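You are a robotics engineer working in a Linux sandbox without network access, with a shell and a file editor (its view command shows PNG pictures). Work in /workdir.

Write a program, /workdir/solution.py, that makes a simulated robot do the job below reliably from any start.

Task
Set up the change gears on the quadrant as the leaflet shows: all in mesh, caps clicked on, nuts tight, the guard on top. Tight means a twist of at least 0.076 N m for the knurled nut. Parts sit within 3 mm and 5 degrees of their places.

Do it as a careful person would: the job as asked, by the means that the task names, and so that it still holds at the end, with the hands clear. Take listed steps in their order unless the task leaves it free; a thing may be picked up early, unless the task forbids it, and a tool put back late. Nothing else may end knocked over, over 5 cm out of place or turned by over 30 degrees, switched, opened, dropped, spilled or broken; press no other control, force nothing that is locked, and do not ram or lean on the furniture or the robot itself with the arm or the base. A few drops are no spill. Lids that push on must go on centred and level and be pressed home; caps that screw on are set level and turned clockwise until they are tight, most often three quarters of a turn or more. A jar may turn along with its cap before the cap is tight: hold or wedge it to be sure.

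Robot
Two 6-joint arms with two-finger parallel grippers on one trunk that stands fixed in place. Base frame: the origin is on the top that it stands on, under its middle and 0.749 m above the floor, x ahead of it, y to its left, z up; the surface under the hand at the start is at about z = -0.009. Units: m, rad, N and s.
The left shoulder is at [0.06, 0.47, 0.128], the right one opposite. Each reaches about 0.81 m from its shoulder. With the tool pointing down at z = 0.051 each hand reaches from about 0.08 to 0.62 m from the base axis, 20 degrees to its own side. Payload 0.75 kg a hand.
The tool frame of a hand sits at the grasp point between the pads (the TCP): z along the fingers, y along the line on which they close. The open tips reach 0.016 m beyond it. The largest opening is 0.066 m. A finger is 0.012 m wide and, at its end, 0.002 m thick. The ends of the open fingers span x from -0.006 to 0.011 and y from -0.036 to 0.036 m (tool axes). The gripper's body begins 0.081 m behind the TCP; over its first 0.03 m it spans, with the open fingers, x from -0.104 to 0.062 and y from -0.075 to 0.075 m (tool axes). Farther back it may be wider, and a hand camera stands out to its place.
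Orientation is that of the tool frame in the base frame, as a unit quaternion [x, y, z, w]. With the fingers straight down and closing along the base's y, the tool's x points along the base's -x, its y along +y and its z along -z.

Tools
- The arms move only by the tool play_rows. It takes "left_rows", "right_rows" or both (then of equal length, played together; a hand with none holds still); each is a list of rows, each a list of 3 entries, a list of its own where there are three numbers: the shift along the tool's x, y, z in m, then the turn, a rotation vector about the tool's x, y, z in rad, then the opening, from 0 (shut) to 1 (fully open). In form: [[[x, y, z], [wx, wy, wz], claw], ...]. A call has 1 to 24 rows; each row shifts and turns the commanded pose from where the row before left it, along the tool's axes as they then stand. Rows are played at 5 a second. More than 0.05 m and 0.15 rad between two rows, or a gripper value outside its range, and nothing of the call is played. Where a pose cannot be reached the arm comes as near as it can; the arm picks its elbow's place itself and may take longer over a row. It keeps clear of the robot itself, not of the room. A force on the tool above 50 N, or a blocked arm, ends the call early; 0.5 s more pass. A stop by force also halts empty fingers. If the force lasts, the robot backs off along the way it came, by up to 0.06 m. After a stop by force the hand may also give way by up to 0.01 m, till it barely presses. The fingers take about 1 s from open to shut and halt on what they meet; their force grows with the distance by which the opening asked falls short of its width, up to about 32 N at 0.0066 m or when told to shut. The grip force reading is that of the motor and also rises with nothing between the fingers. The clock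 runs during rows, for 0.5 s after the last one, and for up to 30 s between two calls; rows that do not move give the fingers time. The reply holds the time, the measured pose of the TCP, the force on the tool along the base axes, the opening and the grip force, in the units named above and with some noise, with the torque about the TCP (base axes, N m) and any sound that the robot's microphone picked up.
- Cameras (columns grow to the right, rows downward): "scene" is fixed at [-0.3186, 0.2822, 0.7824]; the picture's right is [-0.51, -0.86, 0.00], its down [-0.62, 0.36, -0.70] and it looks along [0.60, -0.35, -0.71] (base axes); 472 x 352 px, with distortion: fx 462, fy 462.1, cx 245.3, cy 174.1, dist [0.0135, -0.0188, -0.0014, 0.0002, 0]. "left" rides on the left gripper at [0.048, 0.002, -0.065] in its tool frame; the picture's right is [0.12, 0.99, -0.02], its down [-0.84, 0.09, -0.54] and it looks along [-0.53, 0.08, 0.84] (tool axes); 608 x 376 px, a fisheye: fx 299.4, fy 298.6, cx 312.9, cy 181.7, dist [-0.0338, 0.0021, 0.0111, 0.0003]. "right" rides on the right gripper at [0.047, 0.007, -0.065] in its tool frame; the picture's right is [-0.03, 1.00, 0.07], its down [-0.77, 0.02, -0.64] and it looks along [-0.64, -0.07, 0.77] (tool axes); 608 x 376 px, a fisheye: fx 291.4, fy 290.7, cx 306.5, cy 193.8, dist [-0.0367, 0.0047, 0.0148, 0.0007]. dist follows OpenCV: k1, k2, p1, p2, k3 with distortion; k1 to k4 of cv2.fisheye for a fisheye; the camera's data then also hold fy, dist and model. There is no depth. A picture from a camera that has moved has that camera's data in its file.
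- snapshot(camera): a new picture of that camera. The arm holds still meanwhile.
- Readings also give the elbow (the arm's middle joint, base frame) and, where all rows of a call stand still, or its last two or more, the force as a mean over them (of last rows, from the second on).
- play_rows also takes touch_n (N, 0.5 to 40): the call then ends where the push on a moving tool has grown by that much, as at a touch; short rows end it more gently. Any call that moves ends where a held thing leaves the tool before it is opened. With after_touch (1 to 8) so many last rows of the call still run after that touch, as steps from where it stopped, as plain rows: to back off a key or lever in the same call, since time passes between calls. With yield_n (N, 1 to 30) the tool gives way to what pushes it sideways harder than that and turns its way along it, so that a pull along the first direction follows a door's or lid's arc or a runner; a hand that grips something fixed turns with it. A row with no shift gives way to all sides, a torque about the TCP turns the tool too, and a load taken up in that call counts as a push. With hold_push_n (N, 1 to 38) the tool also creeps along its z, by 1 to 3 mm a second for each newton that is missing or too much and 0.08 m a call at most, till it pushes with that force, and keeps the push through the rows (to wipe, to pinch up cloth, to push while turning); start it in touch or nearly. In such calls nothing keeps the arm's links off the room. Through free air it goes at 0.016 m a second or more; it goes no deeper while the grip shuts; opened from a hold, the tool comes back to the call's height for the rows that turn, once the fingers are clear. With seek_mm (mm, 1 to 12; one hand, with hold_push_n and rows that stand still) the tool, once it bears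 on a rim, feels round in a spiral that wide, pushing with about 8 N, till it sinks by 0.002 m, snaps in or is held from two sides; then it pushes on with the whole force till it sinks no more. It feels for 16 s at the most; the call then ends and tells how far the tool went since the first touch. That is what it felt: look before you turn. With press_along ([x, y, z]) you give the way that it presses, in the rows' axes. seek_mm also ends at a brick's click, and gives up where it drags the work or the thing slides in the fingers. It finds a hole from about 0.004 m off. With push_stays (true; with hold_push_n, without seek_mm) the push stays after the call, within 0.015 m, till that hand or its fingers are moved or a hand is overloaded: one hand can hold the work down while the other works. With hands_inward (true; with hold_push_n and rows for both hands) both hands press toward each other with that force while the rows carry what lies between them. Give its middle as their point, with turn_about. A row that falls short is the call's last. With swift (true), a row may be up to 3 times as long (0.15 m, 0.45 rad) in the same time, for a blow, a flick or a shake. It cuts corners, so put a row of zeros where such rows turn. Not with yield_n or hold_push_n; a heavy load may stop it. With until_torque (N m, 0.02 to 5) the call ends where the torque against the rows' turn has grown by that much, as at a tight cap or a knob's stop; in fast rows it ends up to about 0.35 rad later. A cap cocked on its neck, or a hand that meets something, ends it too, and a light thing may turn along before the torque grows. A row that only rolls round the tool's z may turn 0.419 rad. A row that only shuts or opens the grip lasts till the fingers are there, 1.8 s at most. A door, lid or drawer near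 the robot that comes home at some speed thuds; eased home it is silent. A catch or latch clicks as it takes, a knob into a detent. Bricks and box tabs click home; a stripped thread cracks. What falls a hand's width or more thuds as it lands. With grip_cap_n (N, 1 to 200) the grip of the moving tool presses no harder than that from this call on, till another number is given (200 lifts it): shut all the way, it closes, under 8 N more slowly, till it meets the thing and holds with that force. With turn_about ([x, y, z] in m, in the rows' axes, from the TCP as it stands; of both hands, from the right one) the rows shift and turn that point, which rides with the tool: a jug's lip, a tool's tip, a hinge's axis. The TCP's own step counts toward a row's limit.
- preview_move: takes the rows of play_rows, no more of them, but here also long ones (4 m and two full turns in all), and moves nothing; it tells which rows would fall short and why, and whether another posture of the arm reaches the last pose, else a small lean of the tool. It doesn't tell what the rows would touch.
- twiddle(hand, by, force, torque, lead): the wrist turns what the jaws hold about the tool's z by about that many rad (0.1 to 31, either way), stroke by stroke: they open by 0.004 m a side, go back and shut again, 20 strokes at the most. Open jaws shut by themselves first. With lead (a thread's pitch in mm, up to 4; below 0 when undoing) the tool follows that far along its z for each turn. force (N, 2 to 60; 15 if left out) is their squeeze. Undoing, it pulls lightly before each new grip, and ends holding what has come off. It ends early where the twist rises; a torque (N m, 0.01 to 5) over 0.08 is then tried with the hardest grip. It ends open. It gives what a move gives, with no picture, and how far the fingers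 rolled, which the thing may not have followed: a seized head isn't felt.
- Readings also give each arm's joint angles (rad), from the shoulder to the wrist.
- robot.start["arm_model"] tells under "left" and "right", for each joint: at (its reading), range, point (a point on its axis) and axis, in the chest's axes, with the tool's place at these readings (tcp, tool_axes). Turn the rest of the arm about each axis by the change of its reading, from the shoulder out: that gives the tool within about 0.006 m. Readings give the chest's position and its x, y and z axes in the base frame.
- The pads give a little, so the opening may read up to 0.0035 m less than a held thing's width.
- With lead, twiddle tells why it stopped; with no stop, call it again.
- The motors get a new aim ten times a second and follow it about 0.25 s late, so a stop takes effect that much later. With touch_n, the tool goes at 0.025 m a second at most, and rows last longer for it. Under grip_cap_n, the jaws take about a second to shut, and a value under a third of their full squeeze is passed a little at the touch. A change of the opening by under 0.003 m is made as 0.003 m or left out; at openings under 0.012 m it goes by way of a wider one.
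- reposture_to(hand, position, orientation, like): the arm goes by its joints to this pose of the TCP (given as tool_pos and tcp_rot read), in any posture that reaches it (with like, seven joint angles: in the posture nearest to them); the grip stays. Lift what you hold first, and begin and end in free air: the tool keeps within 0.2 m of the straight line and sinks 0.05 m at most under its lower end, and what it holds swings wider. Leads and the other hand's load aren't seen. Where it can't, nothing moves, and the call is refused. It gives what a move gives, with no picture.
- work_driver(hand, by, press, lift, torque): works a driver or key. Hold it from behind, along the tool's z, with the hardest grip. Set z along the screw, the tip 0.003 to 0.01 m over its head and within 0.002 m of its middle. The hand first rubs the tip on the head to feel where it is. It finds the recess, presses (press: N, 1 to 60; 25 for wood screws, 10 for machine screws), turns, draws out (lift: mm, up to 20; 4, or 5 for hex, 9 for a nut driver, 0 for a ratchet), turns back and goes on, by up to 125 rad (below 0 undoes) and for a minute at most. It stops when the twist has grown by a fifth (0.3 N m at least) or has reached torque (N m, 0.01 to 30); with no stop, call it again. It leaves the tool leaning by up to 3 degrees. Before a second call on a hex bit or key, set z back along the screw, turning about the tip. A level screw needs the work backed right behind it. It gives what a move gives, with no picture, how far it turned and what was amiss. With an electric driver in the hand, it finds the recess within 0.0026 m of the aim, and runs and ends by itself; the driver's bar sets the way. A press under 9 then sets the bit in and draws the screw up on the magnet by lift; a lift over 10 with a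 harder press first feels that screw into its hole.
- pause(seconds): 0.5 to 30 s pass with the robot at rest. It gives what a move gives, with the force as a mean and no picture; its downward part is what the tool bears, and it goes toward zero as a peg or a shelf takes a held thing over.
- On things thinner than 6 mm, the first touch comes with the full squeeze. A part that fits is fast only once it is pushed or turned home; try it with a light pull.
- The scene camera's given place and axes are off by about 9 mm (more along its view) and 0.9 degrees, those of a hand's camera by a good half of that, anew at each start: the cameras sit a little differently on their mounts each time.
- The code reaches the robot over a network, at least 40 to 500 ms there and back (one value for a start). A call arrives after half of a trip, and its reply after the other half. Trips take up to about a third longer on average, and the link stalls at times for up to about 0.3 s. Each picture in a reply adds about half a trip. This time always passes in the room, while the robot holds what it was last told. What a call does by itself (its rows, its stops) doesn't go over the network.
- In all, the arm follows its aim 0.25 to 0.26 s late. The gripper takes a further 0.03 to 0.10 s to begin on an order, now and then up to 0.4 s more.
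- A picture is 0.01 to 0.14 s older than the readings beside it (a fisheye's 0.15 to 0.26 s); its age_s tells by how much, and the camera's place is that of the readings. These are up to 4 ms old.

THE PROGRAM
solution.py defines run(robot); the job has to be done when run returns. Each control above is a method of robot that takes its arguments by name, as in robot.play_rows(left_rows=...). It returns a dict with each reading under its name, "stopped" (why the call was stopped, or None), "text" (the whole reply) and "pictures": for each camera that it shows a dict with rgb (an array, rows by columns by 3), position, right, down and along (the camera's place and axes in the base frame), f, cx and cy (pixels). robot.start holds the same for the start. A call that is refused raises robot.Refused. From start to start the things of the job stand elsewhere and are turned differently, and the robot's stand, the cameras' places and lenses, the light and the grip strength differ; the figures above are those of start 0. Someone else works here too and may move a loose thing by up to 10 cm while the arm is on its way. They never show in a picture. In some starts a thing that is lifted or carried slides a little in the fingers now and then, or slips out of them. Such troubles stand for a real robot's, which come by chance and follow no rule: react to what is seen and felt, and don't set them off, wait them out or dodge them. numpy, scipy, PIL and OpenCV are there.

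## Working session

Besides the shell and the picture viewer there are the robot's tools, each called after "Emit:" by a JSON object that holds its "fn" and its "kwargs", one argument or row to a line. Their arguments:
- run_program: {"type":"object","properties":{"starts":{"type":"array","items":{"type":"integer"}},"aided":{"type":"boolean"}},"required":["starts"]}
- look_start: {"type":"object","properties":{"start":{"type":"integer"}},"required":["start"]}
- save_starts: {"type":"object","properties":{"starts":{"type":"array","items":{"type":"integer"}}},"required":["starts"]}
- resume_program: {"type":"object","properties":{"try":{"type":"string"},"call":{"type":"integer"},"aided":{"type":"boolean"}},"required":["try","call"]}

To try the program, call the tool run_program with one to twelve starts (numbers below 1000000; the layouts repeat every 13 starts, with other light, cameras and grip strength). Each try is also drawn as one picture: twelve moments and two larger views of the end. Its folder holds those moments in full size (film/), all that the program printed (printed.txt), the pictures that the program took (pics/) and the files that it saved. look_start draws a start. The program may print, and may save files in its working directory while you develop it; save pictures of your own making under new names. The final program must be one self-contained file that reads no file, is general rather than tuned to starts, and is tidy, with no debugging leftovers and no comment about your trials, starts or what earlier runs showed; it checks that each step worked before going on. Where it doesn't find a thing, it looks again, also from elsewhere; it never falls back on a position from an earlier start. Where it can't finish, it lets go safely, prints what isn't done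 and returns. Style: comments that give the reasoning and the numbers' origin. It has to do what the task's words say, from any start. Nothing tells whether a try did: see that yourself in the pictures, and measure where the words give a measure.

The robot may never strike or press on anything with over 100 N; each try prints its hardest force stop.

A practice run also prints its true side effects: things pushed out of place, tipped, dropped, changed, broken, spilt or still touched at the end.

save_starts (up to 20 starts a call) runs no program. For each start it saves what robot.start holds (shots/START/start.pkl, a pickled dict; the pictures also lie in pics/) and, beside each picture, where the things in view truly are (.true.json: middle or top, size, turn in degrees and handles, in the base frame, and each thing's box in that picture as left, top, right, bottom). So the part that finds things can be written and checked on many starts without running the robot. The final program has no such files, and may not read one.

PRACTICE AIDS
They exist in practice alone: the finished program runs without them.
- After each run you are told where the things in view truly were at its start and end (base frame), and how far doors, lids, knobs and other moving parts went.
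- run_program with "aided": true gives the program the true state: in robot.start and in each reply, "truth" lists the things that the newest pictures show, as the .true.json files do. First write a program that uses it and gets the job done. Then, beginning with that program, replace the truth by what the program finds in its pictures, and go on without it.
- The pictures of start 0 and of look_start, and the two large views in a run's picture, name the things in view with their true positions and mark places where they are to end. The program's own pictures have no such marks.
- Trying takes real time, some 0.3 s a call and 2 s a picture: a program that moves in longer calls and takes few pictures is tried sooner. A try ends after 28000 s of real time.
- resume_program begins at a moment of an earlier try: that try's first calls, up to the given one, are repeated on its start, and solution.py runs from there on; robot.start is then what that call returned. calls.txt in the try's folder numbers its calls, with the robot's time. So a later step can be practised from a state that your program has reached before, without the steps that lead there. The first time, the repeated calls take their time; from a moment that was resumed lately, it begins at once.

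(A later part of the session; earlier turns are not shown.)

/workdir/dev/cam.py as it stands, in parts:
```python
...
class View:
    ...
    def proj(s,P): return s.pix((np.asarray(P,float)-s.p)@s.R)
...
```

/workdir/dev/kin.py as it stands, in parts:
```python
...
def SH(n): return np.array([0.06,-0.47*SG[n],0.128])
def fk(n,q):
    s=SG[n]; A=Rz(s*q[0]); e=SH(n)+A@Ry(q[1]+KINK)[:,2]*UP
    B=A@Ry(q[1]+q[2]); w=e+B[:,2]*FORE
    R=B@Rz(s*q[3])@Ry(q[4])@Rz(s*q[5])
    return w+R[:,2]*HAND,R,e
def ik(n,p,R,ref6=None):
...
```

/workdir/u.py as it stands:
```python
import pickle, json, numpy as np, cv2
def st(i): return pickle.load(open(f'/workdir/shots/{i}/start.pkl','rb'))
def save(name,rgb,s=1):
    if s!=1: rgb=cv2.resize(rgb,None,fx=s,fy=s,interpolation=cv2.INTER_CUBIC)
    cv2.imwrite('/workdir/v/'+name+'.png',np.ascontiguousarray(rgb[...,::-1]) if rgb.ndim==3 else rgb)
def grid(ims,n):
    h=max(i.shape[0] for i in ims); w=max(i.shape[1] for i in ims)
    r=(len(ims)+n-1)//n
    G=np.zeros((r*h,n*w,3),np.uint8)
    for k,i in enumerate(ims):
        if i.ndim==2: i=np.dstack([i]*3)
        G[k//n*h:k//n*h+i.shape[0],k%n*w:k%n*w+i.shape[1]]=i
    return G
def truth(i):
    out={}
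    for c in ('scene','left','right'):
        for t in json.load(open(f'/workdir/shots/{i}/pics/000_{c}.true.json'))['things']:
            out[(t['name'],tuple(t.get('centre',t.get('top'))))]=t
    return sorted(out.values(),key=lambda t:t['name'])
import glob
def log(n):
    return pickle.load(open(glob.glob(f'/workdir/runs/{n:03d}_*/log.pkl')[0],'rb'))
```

```bash
cd /workdir/dev; cat > kfit.py <<'E'
from sfm import *
from scipy.optimize import least_squares
L=log(4)
S=[e for e in L if e['kind']=='snap' and e['tag']!='g']
V=[View(e['r']['pictures'][e['cam']]) for e in S]
P,M=pickle.load(open('ba4.pkl','rb'))
for v,e,(p,R,sd) in zip(V,S,P): v.p,v.R,v.sd=p,R,sd; v.e=e
np.set_printoptions(precision=1)
for n in ('right','left'):
    W=[v for v in V if v.e['hand']==n and v.e['tag']=='r' and v.sd[:3].max()<0.0005]
    A=[v for v in V if v.e['hand']==n]
    mp=np.mean([fk(n,v.e['q'])[1].T@(v.p0-fk(n,v.e['q'])[0]) for v in A],0); mR=Rot.from_matrix([fk(n,v.e['q'])[1].T@v.R0 for v in A]).mean().as_matrix()
    print('mount',mp*1000,np.std([fk(n,v.e['q'])[1].T@(v.p0-fk(n,v.e['q'])[0]) for v in A],0)*1000,np.std([Rot.from_matrix(fk(n,v.e['q'])[1].T@v.R0@mR.T).as_rotvec() for v in A],0)*1000)
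    for v in A: Rt=v.R0@mR.T; v.q=ik(n,v.p0-Rt@mp,Rt)
    def pred(x,v):
        p,R,_=fk(n,v.q+x[:6]); G=Rot.from_rotvec(x[15:18]).as_matrix()
        return G@(p+R@(mp+x[6:9])-SH(n))+SH(n)+x[12:15],G@R@Rot.from_rotvec(x[9:12]).as_matrix()@mR
    def res(x):
        o=[]
        for v in W:
            p,R=pred(x,v); o.append(np.r_[((v.p-[.3,0,-.009])*(1+x[18])+[.3,0,-.009]-p)*1000,Rot.from_matrix(v.R@R.T).as_rotvec()*300])
        return np.r_[np.ravel(o),x*10]
    r=least_squares(res,np.zeros(19),loss='soft_l1'); x=r.x
    print(n,len(W),'joint',x[:6]*1000,'cam',x[6:12]*1000,'base',x[12:18]*1000,'scale',x[18]); E=r.fun[:-19].reshape(-1,6); print(E.std(0), np.median(abs(E),0)*1.48)
    def tq(v):
        G=Rot.from_rotvec(x[15:18]).as_matrix(); Rt=G.T@v.R@(Rot.from_rotvec(x[9:12]).as_matrix()@mR).T
        return ik(n,G.T@((v.p-[.3,0,-.009])*(1+x[18])+[.3,0,-.009]-SH(n)-x[12:15])+SH(n)-Rt@(mp+x[6:9]),Rt)
    for v,e in zip(W,E): print(np.round(v.q,2),(v.p-v.p0)*1000,Rot.from_matrix(v.R@v.R0.T).as_rotvec()*57.3,e,(tq(v)-v.q-x[:6])*1000,(v.q-v.e['c'])*1000)
    if n=='right':
        for j in range(6):
            E=[v for v in A if v.e['tag']=='j%d'%j]; c0=A[0].e['c']
            print(j,'q',np.array([(v.q-c0)[j]*1000 for v in E]))
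            print('  d',np.array([(tq(v)-v.q-x[:6])[j]*1000 for v in E]))
            print('  pos sd',np.std([(v.p-pred(x,v)[0])*1000 for v in E],0))
E
python3 kfit.py
```

```text
mount [ 48.    7.5 -64.5] [0.2 0.2 0.2] [0.7 1.  0.8]
right 45 joint [-21.  -11.1 -22.8  11.7  28.4 -31.7] cam [ -1.6   7.1   0.8  -2.2  -2.1 -32.1] base [-11.9   1.6  -5.9  -8.8   9.  -21. ] scale 0.010782324102327231
[1.7 1.8 1.1 2.2 1.6 3.4] [1.2 1.7 0.8 1.4 1.6 4. ]
[0.8 0.1 1.8 0.  1.2 1.4] [ 3.5 -0.8 -3.1] [0.3 0.7 2.4] [-2.2 -0.6 -0.7  0.1  0.7  7.3] [  1.9  -1.    4.1   1.6  -1.5 -23. ] [ 4.3 14.6 -7.5  0.7  4.6  4.1]
[ 0.3 -0.   1.8  0.3  1.4  0.9] [-0.9  1.6 -5.9] [ 0.3 -1.   1.4] [-0.6  2.2 -4.3 -3.9 -1.2  0.2] [ 11.2   2.9   7.2 -12.2 -14.    9.7] [-2.3 15.1  8.5  1.1 -0.5 -3.6]
[0.9 0.4 1.4 0.  1.4 0.3] [-0.6 -4.8 -0.8] [ 0.8  1.2 -0.1] [-0.1 -4.1  1.3  2.1  2.5 -6.7] [-11.  -13.4  17.8  11.3  -4.    9.4] [-2.6 -2.7  3.2  3.6  5.1  1.7]
[ 0.9 -0.1  1.9 -0.   1.5 -0.3] [-5.6  4.3 -2.4] [1.1 1.5 0.4] [ 2.6  1.1  0.2  1.2 -0.9 -2.6] [-6.2  5.5 -8.3  0.8 -2.3  2.2] [ 1.9 12.3 -7.9  2.6 -2.4  6.6]
[ 0.8  0.2  1.7 -0.   1.2 -0.6] [-11.7  -6.2  -0.4] [-0.3  1.2  1. ] [-4.8 -3.6  2.2 -3.5  1.4 -0.4] [  3.7 -15.1  15.9  -4.6  10.9   6.7] [ 2.1 -9.5 10.3 -1.9  4.1  5.7]
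[ 1.   0.2  1.6 -0.3  1.6 -0.9] [-7.4 -7.2 -4.7] [0.7 2.4 0. ] [ 0.3 -1.2 -1.3  3.8  0.3 -1.6] [ -5.3  -4.7   7.    8.1 -12.1   1.1] [-3.2 -5.6  5.1  5.  -4.5  4.5]
[ 0.8  0.1  1.7 -0.   1.3  0.5] [-0.1  0.1 -2. ] [0.1 1.1 2.2] [ 0.7 -2.5  0.4 -1.2  1.9  5.9] [ -4.5   1.4  -1.9   1.2   8.1 -24.4] [ 2.9 16.9 -9.3 -1.4  7.3  0.8]
[ 1.2  0.7  1.  -0.1  1.5  0.1] [ 1.6 -4.9 -1.8] [-0.2  1.2  0.4] [ 0.4 -2.4  1.   0.2 -0.2 -3.3] [ -3.3 -10.2  14.6  -0.2  -4.3   8.2] [ 1.3  2.  -3.1 -3.7  5.8  7.8]
[0.7 0.1 1.6 0.  1.4 1.2] [ 3.1 -1.8 -3.6] [0.3 0.7 2.3] [-0.1 -0.5 -1.  -0.1  0.8  5.9] [ -1.2   3.5  -0.9   1.   -0.1 -21. ] [ -0.2  18.9 -13.2   3.2   8.7   0.4]
[ 0.8  0.   1.9  0.1  1.4 -0.9] [-10.5  -2.5  -1.5] [1.1 1.1 0.4] [-0.7 -0.8  0.2  0.3 -0.1 -3.5] [-3.  -3.3  3.   2.5 -1.3  8.1] [ -4.   16.1 -12.9   4.8   2.7   3.5]
[ 0.8 -0.   2.   0.   1.2 -0.2] [-6.1  0.4 -1.7] [0.4 1.3 1.7] [ 0.6 -2.5  0.7 -0.2  2.6  3.8] [ -6.8  -1.5   0.6   5.6   8.1 -21.5] [ -3.4  15.  -12.3   6.8   8.6  -4.4]
[ 1.1  0.5  1.2 -0.   1.6 -1. ] [-5.  -7.2 -2. ] [0.7 1.4 1. ] [-2.1  0.7 -0.2  1.3 -2.  -0.2] [  5.2  -5.1   8.1  -2.4 -10.    6.3] [-0.7  4.9 -7.8  0.6  8.7  8.9]
[ 1.1  0.9  0.5 -0.   1.8 -1.1] [ -4.  -12.8  -4. ] [-0.3  1.1  1.3] [-3.   0.3 -1.  -2.5 -0.3 -0.6] [ 5.9 -5.6 15.7 -5.  -3.4  6.9] [  1.7  23.3 -42.7  -0.2  28.4   1.3]
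[ 1.1  0.3  1.5 -0.4  1.5 -1.1] [-4.5 -5.2 -4.2] [-0.1  2.4  0.3] [ 1.   3.9 -0.3  3.1  1.   0.4] [  0.7   9.5 -16.6   7.6  -0.8  -2.2] [ -3.5  23.  -14.2   4.8   7.5  -1.5]
[ 0.9  0.3  1.4  0.   1.4 -0.8] [-6.9 -6.1 -1.9] [-0.9  0.6  2.3] [-0.4 -0.2  1.  -6.4 -1.9  6.2] [  8.1   2.5  -3.9 -19.2  13.3  -9.8] [ 1.1  2.7 -7.1  0.5 11.4  1. ]
[ 1.1  0.4  1.3 -0.1  1.4 -0.9] [-1.6 -9.9 -4.1] [-0.3  1.1  0.3] [ 1.3 -1.5 -0.4 -0.9  0.4 -4.3] [-4.8  1.2 -0.2 -0.7  2.6  9.4] [ 0.6  3.  -5.8  1.9  8.4  5.2]
[1.  0.8 0.7 0.  1.7 1. ] [ 6.8 -4.  -2.2] [0.2 0.6 2.2] [ 0.2  0.5 -0.  -0.4 -1.   4.3] [  1.5   8.7 -16.8  -3.8   7.3 -13.4] [ -0.1  22.3 -40.2   3.   27.5  -1.9]
[1.1 0.2 1.6 0.3 1.1 1.6] [12.5  3.  -0.6] [ 0.3 -0.5  1.7] [ 1.6  2.2  0.6 -2.  -0.8  2.2] [  0.2  11.4 -20.8  -6.5  15.   -1.3] [ -4.   27.  -20.1  -7.1  19.2   0.6]
[0.9 0.3 1.3 0.  1.5 1.4] [ 4.1 -1.  -2.9] [0.9 0.9 1.1] [-2.3  1.9 -0.3  3.3  1.6 -0.6] [ 3.3 -3.1  7.6 11.3 -9.5  4.6] [-2.1  0.6 -3.4  5.5  8.9  1.2]
[ 0.6  0.3  1.5 -0.   1.7  0. ] [-6.2  0.6 -2.9] [1.8 1.1 0.1] [ 0.2  0.4 -0.2  1.1 -1.2 -3.4] [-2.2 -1.4  1.   4.6 -4.9  8.8] [  1.5   3.8 -20.2   6.9   7.5   0. ]
[ 0.9 -0.1  1.9  0.   1.4  0.9] [ 3.3  0.8 -1.9] [0.2 1.6 1.8] [ 2.4 -3.4  0.5 -0.6  4.5  3.6] [-15.6   3.8  -3.4   9.4  11.8 -29.3] [ -3.7  14.8 -11.    4.8   7.7  -4.9]
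[ 1.   0.1  1.7 -0.   1.6  0. ] [-5.7  1.1 -2.3] [1.  1.5 0.1] [-1.2 -1.8  0.4  0.1 -1.9 -4.1] [-2.  -9.9 10.4 -0.6 -4.6 12.5] [-1.5 -2.6 -1.6  4.6  2.3  2.9]
[ 1.   0.1  1.7 -0.   1.4 -0.2] [-5.7 -0.6 -2. ] [-0.3  1.2  1. ] [-0.6 -1.5  0.6 -3.2  0.9 -0.6] [ 0.1 -0.6  0.7 -3.9 10.3  2.9] [ 3.2 21.8 -5.8 -4.9 14.6 11.3]
[ 0.8  0.6  1.1  0.   1.9 -0.3] [-11.2  -4.4  -1.8] [2.1 0.8 1.4] [-5.1 -0.1  0.1  3.2 -4.1  2.2] [  8.  -24.7  35.7  -1.1 -28.4  -0.6] [-1.3 -3.8  6.5  5.  -1.5  4.5]
[ 1.1  0.7  0.9  0.   1.5 -0.6] [ 0.5 -7.7 -1.8] [-0.4  1.3  0.7] [ 1.2 -0.6  0.3 -3.1  0.9 -2.7] [ -2.7   8.  -13.5  -1.9  15.9   6.6] [  1.3   7.3 -16.6   0.2  21.5   6.9]
[ 1.1  0.7  1.1 -0.1  1.5  0.8] [ 4.9  1.7 -2.9] [0.2 0.8 1.3] [-0.8  1.3 -1.1  0.4 -1.7  1.4] [ 3.9  2.3 -1.4 -4.6 -4.7  0. ] [  1.1  33.6 -21.6   0.3  16.4  -3.5]
[ 1.1  0.4  1.2 -0.   1.5  1.4] [ 9.3  0.9 -3.4] [0.3 0.6 1.9] [ 0.2  1.1 -1.2  0.6 -1.5  3.3] [ 1.6  4.1 -3.1 -3.8 -5.2 -9.4] [  1.7  29.3 -19.1  -2.4  10.2  -7.3]
[ 0.7  0.2  1.7 -0.2  1.5  0.1] [-6.3  1.5 -3.8] [0.8 1.6 0.6] [-0.1  0.5 -0.1  1.4  0.6 -0.4] [-0.6  0.2 -0.2  4.8 -1.2 -0.6] [  0.   20.4 -13.9  10.    9.2   4.8]
[ 0.8  0.2  1.7 -0.   1.3 -1.1] [-8.9 -6.9 -3.2] [0.1 0.8 0.8] [ 0.1 -0.7 -0.2 -0.8 -0.3 -1.2] [-0.8 -0.1  1.3 -2.8 -0.1  3.9] [ 0.2 -5.2  4.2 -3.3  6.3 10.5]
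[ 0.9  0.5  1.2 -0.1  1.6 -1.4] [ -6.1 -10.9  -3.7] [0.6 1.7 1.1] [-0.1  1.1 -1.2  1.   1.   0.3] [ 0.5  3.1 -2.   4.4 -1.5 -1. ] [-0.6  1.6 -3.2  3.2  6.5  5.6]
[ 1.   0.8  0.7  0.   1.7 -1.2] [ -1.8 -15.   -4.1] [-0.3  1.   1.4] [ 1.5 -1.1 -0.7 -2.5 -0.  -0.1] [-2.3  5.5 -6.5 -4.9  7.6 -2.8] [ -1.7   7.6 -12.1   0.9   8.7  -2.3]
[ 1.   0.8  0.6 -0.   1.9  0.9] [ 6.  -4.1 -2.6] [0.4 1.  2.5] [1.1 0.9 0.5 0.4 0.2 5.8] [  0.   23.1 -45.2  -0.4  21.  -19.7] [  2.7  20.1 -36.4  -2.5  21.3   0.3]
[ 0.7  0.1  1.8  0.   1.3 -1.3] [-10.2  -4.9  -2.9] [0.3 0.6 0.2] [ 0.2  1.5  0.1  0.1 -1.1 -4.3] [ 2.4  3.8 -5.2 -1.7 -1.8 17.3] [  2.7  17.6 -11.4   3.2   9.    3.8]
[0.9 0.5 1.3 0.2 1.6 0. ] [-1.6 -3.2 -1.8] [1.3 0.8 1.8] [-0.1 -2.2 -0.7 -0.5 -1.1  2.6] [-0.6 -5.3 10.3 -5.7 -4.5 -9.6] [-2.1 -2.3  1.9 -2.9 -0.1 -5.4]
[ 0.9  0.5  1.3  0.   1.4 -0.7] [-6.5 -5.2 -1.2] [0.2 1.2 0.4] [-0.8  2.   1.3 -0.6  1.5 -4.1] [  2.1   6.1 -13.9   2.5  12.6  15.4] [  0.4   5.6 -15.7   4.5  11.7   2.6]
[0.8 0.6 1.1 0.3 1.5 0.9] [ 5.  -4.  -2.3] [1.4 0.  2.4] [ 0.5 -0.5 -1.   0.1  0.1  5.2] [ -0.3   6.6  -7.9  -1.7   6.5 -16.3] [  2.   32.  -18.3  -1.1  12.2   0.2]
[1.  0.4 1.3 0.  1.5 1.5] [10.9 -3.1 -2.8] [1.  1.4 1.9] [ 2.9 -0.8 -0.3  3.9  3.3  3.2] [-11.2   4.2  -2.7  16.2  -4.8 -22.4] [ -0.9  28.2 -16.1   6.2   6.2  -3.6]
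[ 1.1  0.5  1.2 -0.1  1.5  0.7] [ 3.8  1.  -2.3] [0.1 1.1 0.7] [-0.1  0.6  0.   0.3 -0.3 -1.5] [ 0.4  0.5 -1.1 -0.  -0.5  5.5] [ 0.2  3.8 -6.9 -0.5 12.3  3.4]
[ 1.1  0.   1.8 -0.   1.4  0.4] [-2.3  4.  -1.6] [0.1 0.5 1.2] [-0.2 -0.2  0.7 -0.8 -2.3  0.2] [ 3.2 -2.2 -0.9 -8.   1.3  3.9] [ 4.8 16.8 -6.3 -3.7 -2.2  7. ]
[0.9 0.5 1.  0.  1.4 1.3] [ 5.5 -5.6 -1.5] [-0.3  0.2  2.1] [-2.5 -1.4  0.1 -1.4  0.5  4.1] [  2.1  -5.6   8.4   0.3   2.3 -11.5] [ 2.9 -3.5  7.8  2.5 -2.5  0.3]
[0.9 0.5 1.2 0.  1.5 1.1] [7.4 0.1 1.7] [1.3 0.5 1.2] [ 1.1  2.8  3.9  5.1 -1.1 -0.2] [ -0.3   1.7 -15.    8.1  -2.2  -0.3] [ 0.8 19.6 -4.3  0.6 -3.7  5.6]
[ 0.9  0.3  1.5 -0.1  1.6  0.2] [-2.8  2.7 -3.5] [ 0.9  1.3 -0.1] [ 0.9  2.5 -0.2  1.2 -1.2 -5.2] [-0.6  4.8 -8.   3.8 -1.5 16.9] [  2.9  20.7 -11.    4.   -1.3   0.8]
[ 1.1  0.2  1.6 -0.   1.3 -0.6] [-5.2 -1.4 -2.1] [0.1 0.8 0.9] [-1.2  0.5  0.3 -0.7 -1.4 -0.9] [ 4.5 -0.5 -0.2 -5.5  0.4  8.9] [  2.2  11.7 -12.2  -6.9   6.4   8.2]
[ 0.9  0.3  1.4 -0.1  1.3 -1.1] [-7.7 -8.  -4.6] [-0.2  1.   0.7] [-2.3  1.4 -0.6  0.1  1.2 -1.9] [ 4.7  1.2 -0.1  2.   1.7 10.9] [ 0.4  3.7  0.1 -0.1  1.   4.8]
[ 0.9  0.   1.7  0.   1.4 -0.7] [-5.7  0.1 -2.4] [0.5 0.7 1.7] [ 2.5  3.   0.6  0.8 -1.6  2.8] [  2.1   9.2 -14.1  -2.5  -0.4  -6.8] [  4.2  19.7 -10.6   0.2  -3.8  -0.4]
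0 q [ -1.9  -0.5   3.3   4.9   6.9   8.6  11.2  11.2  11.2  10.3   9.3   7.1   5.3   1.4  -0.1  -2.4  -4.6  -6.   -7.6  -9.7 -11.1 -11.1 -11.  -11.   -9.6  -8.4  -7.   -4.9]
  d [3.5 3.5 2.  3.4 2.8 3.8 3.1 3.8 3.7 4.4 4.  3.9 3.2 3.2 3.3 3.7 3.3 3.6 3.3 3.3 3.2 3.2 3.1 3.2 2.5 2.7 3.5 2.8]
  pos sd [0.2 0.1 0.1]
1 q [ 2.   2.   7.   7.  14.  13.9 15.2 15.2 15.2 15.  15.  15.  14.8 14.9 14.9 15.1 15.1 15.1 10.3  7.1  5.5  5.5  5.4  5.   4.8  4.8  4.9  5.3]
  d [ 0.7  0.9  0.7  1.2 -0.2  0.8  0.8  0.9  0.8  1.3  1.3  1.1  1.3  1.1  1.2  1.1  0.8  1.2  4.2  0.5  0.9  0.8  1.   1.3  1.5  1.5  1.6  0.8]
  pos sd [0.1 0.1 0.3]
2 q [ -2.9  -1.1   2.2   4.6   7.    7.   11.7  11.7  11.3  11.8   7.1   6.6   4.    1.4  -0.7  -6.2  -9.7 -14.4 -14.3 -20.2 -23.3 -23.1 -23.4 -23.  -11.9 -11.6 -10.9 -10.9]
  d [ 0.8  0.3  0.1 -0.4 -2.4  0.2 -1.1  0.2  0.3 -0.2 -0.2 -0.6 -0.8 -0.2 -1.7 -0.5 -1.1 -0.5 -1.3 -0.3 -1.2 -1.3 -1.3 -1.5 -2.6 -2.1 -1.3 -1.8]
  pos sd [0.1 0.1 0.2]
3 q [ -3.6   2.7   8.5  14.   18.8  24.3  30.3  30.5  21.6  21.6  12.4  12.4   4.2  -3.5  -3.6 -12.4 -12.4 -21.1 -28.8 -28.9 -36.8 -36.9 -30.8 -24.6 -20.3 -18.7 -13.4  -7.6]
  d [-3.2 -3.6 -4.3 -4.1 -4.6 -4.3 -5.8 -3.7 -2.6 -3.8 -2.3 -3.4 -3.6  1.8 -3.4 -3.  -3.4 -3.1 -1.2 -3.4 -2.  -3.7 -3.7 -7.1 -7.8 -3.5 -3.2 -4.4]
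  pos sd [0.3 0.2 0.1]
4 q [  1.5   7.6  18.2  18.3  26.9  26.9  34.3  37.5  33.8  32.6  21.5  21.5  10.5  10.5   0.6   0.6 -10.9 -11.3 -12.1 -24.3 -24.3 -24.7 -25.5 -16.3 -15.5  -5.1  -5.1   4.2]
  d [-1.1 -0.5 -2.1 -1.3 -1.1 -1.  -1.3 -1.6 -0.9 -0.1  0.3 -0.2 -0.5 -0.8  0.  -0.7  4.5 -0.4 -0.5 -0.1 -0.2 -0.4 -0.3 -9.4 -0.5 -4.3 -0.7 -1.8]
  pos sd [0.2 0.3 0.1]
5 q [  3.6  11.   18.4  24.3  24.3  30.7  37.8  37.8  31.8  31.8  25.8  15.6  10.    4.2  -2.2  -7.8 -13.1 -18.8 -24.3 -30.9 -36.9 -36.9 -30.7 -23.2 -17.1 -17.1  -9.7  -2.8]
  d [2.5 1.4 1.6 1.8 2.7 2.8 2.3 2.4 3.6 1.9 2.2 5.1 4.7 3.3 2.5 1.8 1.8 2.8 2.  2.6 2.2 2.6 2.7 1.3 0.3 2.8 2.6 2.1]
  pos sd [0.1 0.1 0.1]
mount [ 47.6   1.4 -65.1] [0.3 0.3 0.3] [1.3 1.4 1.1]
left 45 joint [  9.9 -12.2 -17.   42.5  -1.9   6.2] cam [  5.1   0.3  -8.5  -5.6 -10.7  -6.2] base [16.8  6.4 -2.4  9.2  7.8 -9.9] scale 0.0062477029283463876
[0.9 1.3 0.7 1.5 1.3 2.4] [0.8 1.3 0.5 0.9 1.1 3.3]
[ 1.   0.4  1.3 -0.   1.5 -1. ] [7.4 3.5 7.9] [-3.1  1.4  0.5] [-1.1  3.1  0.5 -1.  -1.5  4.1] [ -1.1 -12.7  17.7  -3.  -10.7  12.2] [  0.9 -10.1   8.3  -2.8   0.7   7.2]
[ 0.9  0.3  1.4 -0.3  1.6 -0.5] [ 8.8 -3.5  7.1] [-3.3  1.1 -0.9] [ 1.2 -0.7 -0.  -1.8  1.4 -3.3] [ -1.2   1.5  -3.8   4.3  -2.5 -12.9] [ 4.2 10.4 -1.9  2.7 -6.8  1. ]
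[ 1.1  0.3  1.4 -0.   1.4 -0.9] [8.8 2.8 8.3] [-2.2  1.5  0.4] [ 0.6  2.1  0.7  3.6 -1.2  2.2] [-1.2 -0.6  0.6 -9.3  8.7  7.7] [  2.4 -11.8  11.4  -9.8   1.3  13. ]
[ 0.7  0.3  1.4 -0.   1.9 -0.5] [11.5 -5.6  6.9] [-2.8 -0.4 -0.7] [-0.6 -1.3 -1.2 -0.9 -1.  -2.6] [ 4.8 -0.4  3.1 -1.6 -7.1 -4.4] [ -2.3 -16.6  15.4   7.8  -7.2  -4.8]
[ 0.9  0.1  1.6  0.   1.4 -0.1] [ 8.2  0.1 10.1] [-2.3  1.2 -0. ] [ 1.5  0.9  1.7  2.3  3.  -0.1] [ -5.4   5.3 -10.3   3.   17.7  -5.3] [-3.4  7.8 -3.3  5.9  6.9 -4. ]
[ 0.8  0.5  1.3 -0.   1.7  0.5] [ 5.1 -5.1  9.9] [-2.3  0.3 -0.4] [-0.   0.9 -0.3 -0.5  0.3 -1.1] [-1.  -2.2  4.8  0.7 -3.  -4.9] [  3.2 -11.7   9.   -1.5  -1.2  -3.1]
[ 1.2  0.8  0.6 -0.   1.7  0. ] [2.9 4.7 8.6] [-2.2  1.6  0.2] [ 1.   0.8 -0.6  1.4  0.9  5.1] [-4.   0.7  1.5  0.8  2.7 13.4] [  3.8  -4.8   1.9 -10.5   1.1   5.2]
[0.8 0.3 1.6 0.3 1.3 0.9] [ 6.7 -6.  13.6] [-1.7  0.3 -0.2] [-0.5 -1.6  0.2 -0.1 -1.7 -3. ] [ 5.   3.5 -7.6 -4.8  1.2 -3. ] [ 4.7 10.1 -2.3 -6.2  1.8 -2.2]
[0.8 0.4 1.4 0.  1.3 0.5] [ 3.  -4.2  9.7] [-2.4  1.   0.5] [-0.6 -0.1 -0.3 -0.5  2.9  1.6] [-1.6  1.1  1.   8.6  2.8  1.7] [ -1.8 -13.5  11.4   2.8   0.2   4.2]
[0.7 0.3 1.5 0.2 1.7 0.6] [ 9.3 -6.5 10.5] [-1.9 -0.5 -0.3] [-0.1 -0.9 -0.9  0.3 -2.6 -1.3] [ 3.7  0.9 -1.2 -6.8 -5.5 -0.3] [ 0.4 10.3 -1.6  2.6 -8.9 -6.1]
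[ 1.1  0.3  1.4 -0.   1.5  0. ] [3.5 1.7 9.6] [-2.4  1.2  0.3] [-0.7 -0.5  0.4  0.5 -0.7  2.2] [ 1.7  0.6 -2.3 -2.8  2.   9.3] [ 6.   9.3  7.3 -5.4  1.6  9.3]
[ 1.1  0.4  1.2 -0.3  1.6 -0.9] [ 6.2 -1.2  7. ] [-3.   1.8 -0.1] [-1.  -0.8  0.3 -0.1  0.5  2.1] [ 1.6  3.1 -6.3  2.5  5.4  7.6] [ 5.4 -5.4 -1.3  1.1  5.9  7.6]
[ 1.1  0.1  1.8 -0.   1.3 -0.4] [ 9.4 -0.2  9.8] [-2.2  1.1 -0.5] [ 1.7 -0.9  1.7  2.8 -0.5 -4.3] [  1.1   6.2 -12.5  -6.4  14.1 -11.1] [ 9.6  8.3 -4.2 -8.5  0.5  5.3]
[0.9 0.3 1.5 0.1 1.3 0. ] [ 4.9 -1.1  9.4] [-2.4  0.6  0. ] [-0.3  0.5  0.1  0.6  0.3 -1.3] [ 0.3 -0.5  0.8 -0.3  2.4 -3.6] [  5.3 -14.3  14.6  -4.2  -3.8   3.2]
[ 0.9  0.3  1.5 -0.   1.4 -1.2] [10.9 -2.   6.9] [-3.3  1.1  0.6] [ 0.2 -0.1 -0.6 -1.4 -0.4  3.1] [-1.4  0.6  0.7  2.1 -6.1  8.5] [ 1.5 12.  -1.6 -0.2 -0.2  9. ]
[0.9 0.4 1.4 0.3 1.6 1.2] [ 7.4 -4.6 13.2] [-1.6  0.7 -0.8] [-0.3  0.7 -0.4 -0.4 -0.3 -3.7] [  1.    0.9  -0.4  -3.1   1.9 -11.1] [ 6.1 12.5 -4.3 -4.6  1.7  1. ]
[ 0.9  0.2  1.7  0.   1.2 -0.6] [ 6.2 -0.9  8.1] [-2.7  1.   1.1] [-2.3  0.2  0.1  0.9  1.2  3.6] [ 2.5 -2.1  3.2  1.2  3.1 14.3] [ 5.4 12.7 -5.2  0.2  3.7  9. ]
[ 0.9  0.2  1.6 -0.2  1.6 -0.7] [ 9.7 -3.8  5.7] [-4.   0.7  0.1] [-0.4 -0.  -1.5 -5.6  0.7 -0.2] [ -2.5  -5.3   7.4  12.5 -15.7  -4.4] [  4.5 -15.4  13.7   5.6  -5.1  11.4]
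[ 1.1  0.6  1.1 -0.   1.4 -1.1] [ 7.5 -0.4  7.5] [-2.5  1.9 -0.2] [-0.4 -0.4 -0.2  1.5  0.  -0.4] [ 1.7  3.1 -3.9 -2.2  5.2  0.8] [  1.  -11.1   9.   -3.   -0.    8.3]
[ 1.1  0.8  0.4 -0.2  1.9 -0.9] [ 7.  -1.4  6.9] [-3.3  1.7 -1.4] [ 0.8 -3.2 -0.1 -2.4  0.1 -0.6] [  0.3  43.5 -85.8   2.1  34.8  -4.8] [ -1.4 -10.5   3.9   3.2  -4.   -2.6]
[ 1.   0.   1.8 -0.   1.3  0.6] [ 5.3 -2.6 10.9] [-2.1  0.9 -0.4] [ 0.9 -0.5  0.7  0.5  0.2 -2.9] [-0.3  4.1 -7.1 -0.   5.1 -9.8] [ 6.   9.6 -4.6 -5.2  0.4 -1.8]
[ 1.2  0.3  1.4 -0.1  1.4  0.1] [2.4 4.8 8.7] [-2.4  1.5  0.5] [-0.3  1.8  0.2 -0.  -0.3  3. ] [-1.5 -6.3  8.8 -1.4 -2.   8.9] [  3.5 -11.3  13.7  -3.4  -6.1  11.7]
[ 1.1  0.3  1.4 -0.   1.5  0.6] [ 2.3 -1.2  9.3] [-2.1  0.6 -0.8] [-0.1 -0.5 -1.   0.6 -2.3 -3.7] [ 4.1  2.  -1.  -7.8 -2.8 -7.4] [ 6.6 12.9 12.9 -6.2 -4.2  3.6]
[0.7 0.4 1.2 0.2 1.8 0.8] [ 5.8 -8.1 11.2] [-2.  -0.4 -0.8] [-1.7 -1.6 -0.6 -0.5 -2.3 -2.3] [ 6.9 -1.4  1.6 -4.5 -6.9 -1.9] [  2.7 -11.2  10.3  -1.5  -4.4   2.3]
[ 0.9 -0.1  2.1  0.   1.1 -1.4] [14.2  0.4  7.8] [-2.7  1.1  1.2] [-0.   2.1  0.3  1.  -0.5  3.4] [-3.1 -3.1  3.  -3.8  1.6  9.7] [ 2.9  4.5 -0.2  1.7 -3.3  2.9]
[ 0.8 -0.1  2.1  0.1  1.2  0.7] [ 7.2 -2.9 10.6] [-2.1  0.3 -0. ] [-0.5  2.2 -0.  -0.3  0.6 -2.9] [ -3.2  -4.4   5.3   2.2   1.  -13.6] [ 3.1  5.1 10.6  2.4 -1.5 -3. ]
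[0.8 0.3 1.4 0.  1.5 0. ] [ 3.6 -0.6  7.7] [-2.7  0.4  0.4] [-1.6  1.9 -1.1 -0.1  0.9  3.2] [-2.3 -7.9 15.4  2.3 -5.9  7.9] [  5.4 -13.1  15.2   4.4  -5.2   5.6]
[0.7 0.4 1.3 0.1 1.7 0.7] [ 8.2 -6.2 12.6] [-2.4 -0.4 -0.8] [ 1.2  0.6  1.2 -2.1 -1.8 -2.6] [ -1.8  -0.4  -5.   -0.4  -2.  -11. ] [  5.4 -12.7  12.7  -1.4  -5.2  -0.5]
[ 1.1  0.6  0.9 -0.   1.6 -0.7] [6.4 1.7 7.5] [-2.6  1.8 -0.2] [ 0.2 -0.3 -0.1  1.1  0.9  2.2] [-0.9  6.1 -9.6  0.8  7.8  7. ] [  3.8 -10.4   9.8  -3.9   0.3   5.3]
[0.9 0.3 1.4 0.  1.4 0.7] [ 3.3 -3.4 10.9] [-2.2  0.7 -0.4] [ 0.4 -0.9  0.1 -0.1 -0.2 -2.4] [ 1.3  4.3 -6.7 -0.1  2.5 -6.5] [ 4.1 13.1 -1.4 -0.7  2.5 -1.9]
[1.  0.2 1.6 0.  1.4 0.2] [ 4.4 -1.4 10.2] [-2.6  0.8  0.5] [ 0.  -0.6  0.7 -0.7 -0.   2.3] [-0.6 -0.1 -2.7  1.2  0.4  7. ] [ 1.3 11.4 -1.6  1.5  0.   2.7]
[ 0.9  0.4  1.3  0.   1.5 -0.6] [ 6.6 -0.6  7.8] [-2.9  1.   0.4] [-1.2  0.2 -0.2 -0.3  0.5  2.6] [ 0.2 -2.4  4.4  2.7 -2.4  8.5] [  5.4 -16.2  17.4  -4.2  -9.5   7.9]
[ 1.1  0.8  0.6 -0.   1.8  0.5] [ 1.4 -0.3 10.2] [-2.1  1.1 -1.3] [ 1.3 -1.9  0.2  0.3  0.8 -1.4] [ -0.4  26.7 -50.3   2.3  26.   -3.3] [  2.1 -16.4  22.3  -0.3 -12.4  -2.3]
[ 0.9  0.1  1.8 -0.1  1.3 -0.1] [ 7.6 -3.3  9.1] [-2.8  0.7  0.2] [ 1.3 -1.2  1.2 -0.5  0.6  0.2] [ -1.8   4.4 -10.1   2.7   5.4  -2.3] [ 7.6  8.7 -2.3  4.7  1.7  4.6]
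[ 0.8  0.1  1.7 -0.   1.3 -0.5] [ 8.7 -0.5  6.5] [-2.6  0.3  0.2] [-0.3  1.2 -1.3  1.5 -0.5  0.5] [-0.2 -1.1  6.8 -5.  -3.3  2.3] [ 8.4 -9.8 14.6 -6.3 -6.5 11.1]
[ 0.9  0.3  1.3  0.1  1.6 -0.4] [8.1 1.5 8.2] [-2.5  0.5 -0.1] [ 0.4  1.3 -0.3  1.1 -1.4  0.4] [-1.  -3.   5.5 -6.  -2.6  0.4] [  2.3 -16.8  19.4  -2.4  -8.9  -2.8]
[ 0.9  0.3  1.5  0.   1.3 -1.1] [10.3 -2.1  8.8] [-3.1  1.3  0.2] [ 0.3 -0.4  1.2 -0.2  1.2  0.2] [-1.   1.6 -6.8  3.7  7.1 -0.8] [ 4.4 -9.9 -1.6  0.5  1.9  5.3]
[ 1.   0.1  1.9 -0.3  1.2 -1. ] [11.2 -3.1  6.4] [-3.3  1.8  0.5] [ 1.3 -1.6 -0.6 -1.7  2.1  0.8] [-3.7  6.6 -8.8  9.6  0.3 -4.5] [ 1.2  7.9 -4.2  3.5  1.2 -2.9]
[ 1.  -0.1  1.9 -0.   1.3 -0.2] [7.7 2.2 8.6] [-2.5  1.   0. ] [ 0.1  1.1  0.3  0.6 -0.8 -0.5] [-0.3 -3.1  2.8 -3.4  0.8 -1.3] [ 2.9  5.7  8.6 -5.1 -8.2 -5.9]
[1.1 0.7 0.9 0.  1.8 0.4] [ 2.1  1.4 10.2] [-2.3  1.1 -0.5] [-0.6  0.6 -0.3 -0.4 -0.3  0.4] [ 0.4 -5.1  9.5 -0.1 -6.1  1.4] [  4.1  -7.2   3.5 -11.5   1.   -2.3]
[ 0.9  0.2  1.6 -0.   1.4 -0.4] [ 7.3 -2.4  8.5] [-2.6  0.7  0.4] [ 0.1 -1.5  0.3  1.4 -0.3  1.7] [ 2.5  5.5 -8.4 -3.9  5.7  9.3] [ 5.7 10.4 -4.5 -4.4  4.   4.5]
[ 1.   0.4  1.3 -0.1  1.6 -0.5] [7. 0. 8.] [-3.2  0.8  0. ] [-0.7  1.6 -0.1 -1.9 -0.6  0.5] [ -1.4  -8.8  12.6   1.9 -10.    0.4] [  2.4 -10.4  10.2  -0.3  -5.2   3. ]
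[ 1.   0.5  1.2 -0.   1.5  1.3] [ 1.8 -4.6 12. ] [-1.8  1.1 -0.7] [ 1.  -0.1  0.  -0.2 -0.2 -2.3] [-1.6  3.4 -5.8  0.1  1.8 -9.2] [  4.6 -11.3  11.4  -5.    1.1   0.2]
[0.8 0.3 1.7 0.2 1.6 0.7] [10.  -7.9 12.2] [-1.9 -0.2  0.3] [ 0.1 -1.2  0.4 -0.6 -1.2  0.4] [ 1.8  0.4 -3.5 -0.1 -1.9  2.9] [ 5.5  9.6  0.3 -1.2 -5.3  7.7]
[ 1.2  0.2  1.7 -0.   1.3  1.4] [ 1.9 -1.9 12. ] [-1.5  1.9  0.2] [-0.1  1.9 -0.3  0.   2.7 -0.6] [-3.9 -3.3  7.5  8.9 -0.5 -8.6] [ 6.1 -3.8 15.4 -4.8  1.8  0.4]
```

```bash
cd /workdir/dev; cat > geo1.py <<'E'
from sfm import *
L=log(4)
S=[e for e in L if e['kind']=='snap' and e['tag']!='g']
V=[View(e['r']['pictures'][e['cam']]) for e in S]
P,M=pickle.load(open('ba4.pkl','rb'))
for v,e,(p,R,sd) in zip(V,S,P): v.p,v.R,v.sd=p,R,sd; v.e=e
V=[v for v in V if v.e['tag']=='r']
MASK={}
for n in ('left','right'):
    m=np.percentile([v.rgb.max(2) for v in V if v.e['hand']==n],70,axis=0)>100
    MASK[n]=cv2.erode(m.astype(np.uint8),np.ones((5,5)),borderValue=0)
def samp(v,P):
    m=v.proj(P).astype(np.float32); im=cv2.remap(v.rgb,m[...,0],m[...,1],cv2.INTER_CUBIC).astype(np.float32)
    ok=cv2.remap(MASK[v.e['hand']],m[...,0],m[...,1],cv2.INTER_NEAREST)>0
    im[~ok]=np.nan; return im
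def plane(c,z,w,h,res):
    v,u=np.mgrid[:h,:w]; return np.stack([c[0]-(v-h/2)*res,c[1]-(u-w/2)*res,np.full(u.shape,z)],-1)
if __name__=='__main__':
    W=[v for v in V if v.e['hand']=='right']
    ims=[np.nan_to_num(np.nanmean([samp(v,plane([.275,-.06],z,900,440,1/3000)) for v in W],0)).astype(np.uint8) for z in (-0.001,0.001,0.004,0.024,0.030,0.034,0.055,0.068)]
    save('a',grid(ims,2))
E
python3 geo1.py
```

```text
(no output)
```

View /workdir/v/a.png

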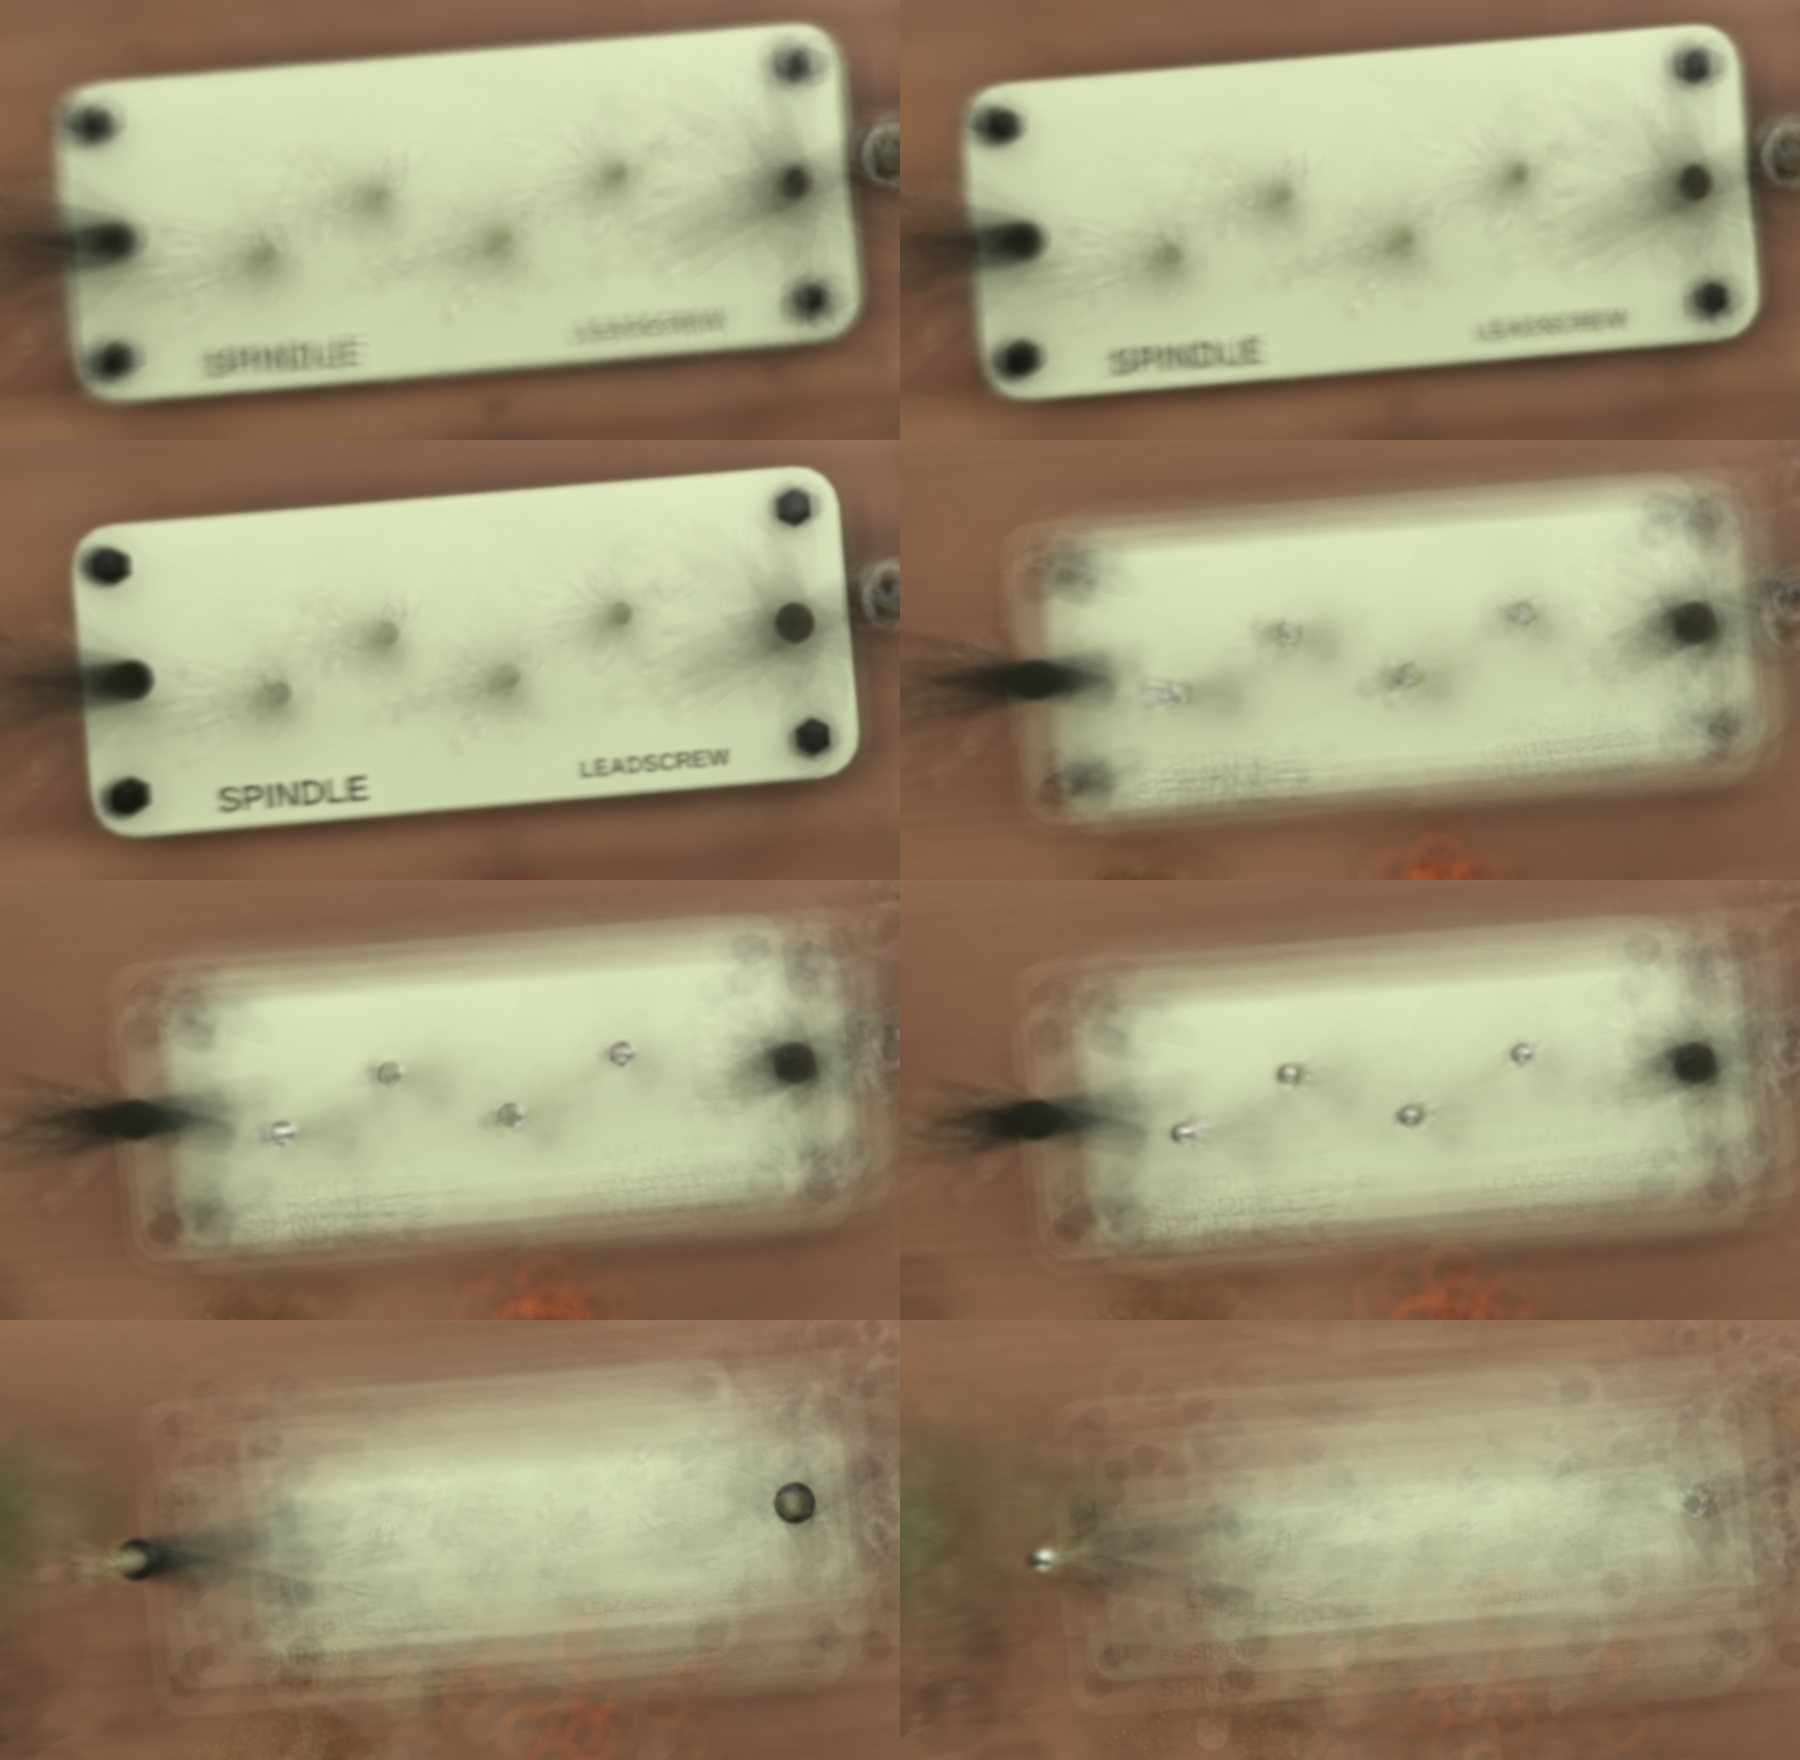

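Emit:
{"fn": "save_starts", "kwargs": {
  "starts": [20,21,22,23,24,25,26,27,28,29,30,31,32,33,34,35,36,37,38,39]
}}

```text
shots/20: start.pkl, pics/000_scene.true.json, pics/000_right.true.json, pics/000_left.true.json
shots/21: start.pkl, pics/000_scene.true.json, pics/000_right.true.json, pics/000_left.true.json
shots/22: start.pkl, pics/000_scene.true.json, pics/000_right.true.json, pics/000_left.true.json
shots/23: start.pkl, pics/000_scene.true.json, pics/000_right.true.json, pics/000_left.true.json
shots/24: start.pkl, pics/000_scene.true.json, pics/000_right.true.json, pics/000_left.true.json
shots/25: start.pkl, pics/000_scene.true.json, pics/000_right.true.json, pics/000_left.true.json
shots/26: start.pkl, pics/000_scene.true.json, pics/000_right.true.json, pics/000_left.true.json
shots/27: start.pkl, pics/000_scene.true.json, pics/000_right.true.json, pics/000_left.true.json
shots/28: start.pkl, pics/000_scene.true.json, pics/000_right.true.json, pics/000_left.true.json
shots/29: start.pkl, pics/000_scene.true.json, pics/000_right.true.json, pics/000_left.true.json
shots/30: start.pkl, pics/000_scene.true.json, pics/000_right.true.json, pics/000_left.true.json
shots/31: start.pkl, pics/000_scene.true.json, pics/000_right.true.json, pics/000_left.true.json
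shots/32: start.pkl, pics/000_scene.true.json, pics/000_right.true.json, pics/000_left.true.json
shots/33: start.pkl, pics/000_scene.true.json, pics/000_right.true.json, pics/000_left.true.json
shots/34: start.pkl, pics/000_scene.true.json, pics/000_right.true.json, pics/000_left.true.json
shots/35: start.pkl, pics/000_scene.true.json, pics/000_right.true.json, pics/000_left.true.json
shots/36: start.pkl, pics/000_scene.true.json, pics/000_right.true.json, pics/000_left.true.json
shots/37: start.pkl, pics/000_scene.true.json, pics/000_right.true.json, pics/000_left.true.json
shots/38: start.pkl, pics/000_scene.true.json, pics/000_right.true.json, pics/000_left.true.json
shots/39: start.pkl, pics/000_scene.true.json, pics/000_right.true.json, pics/000_left.true.json
```

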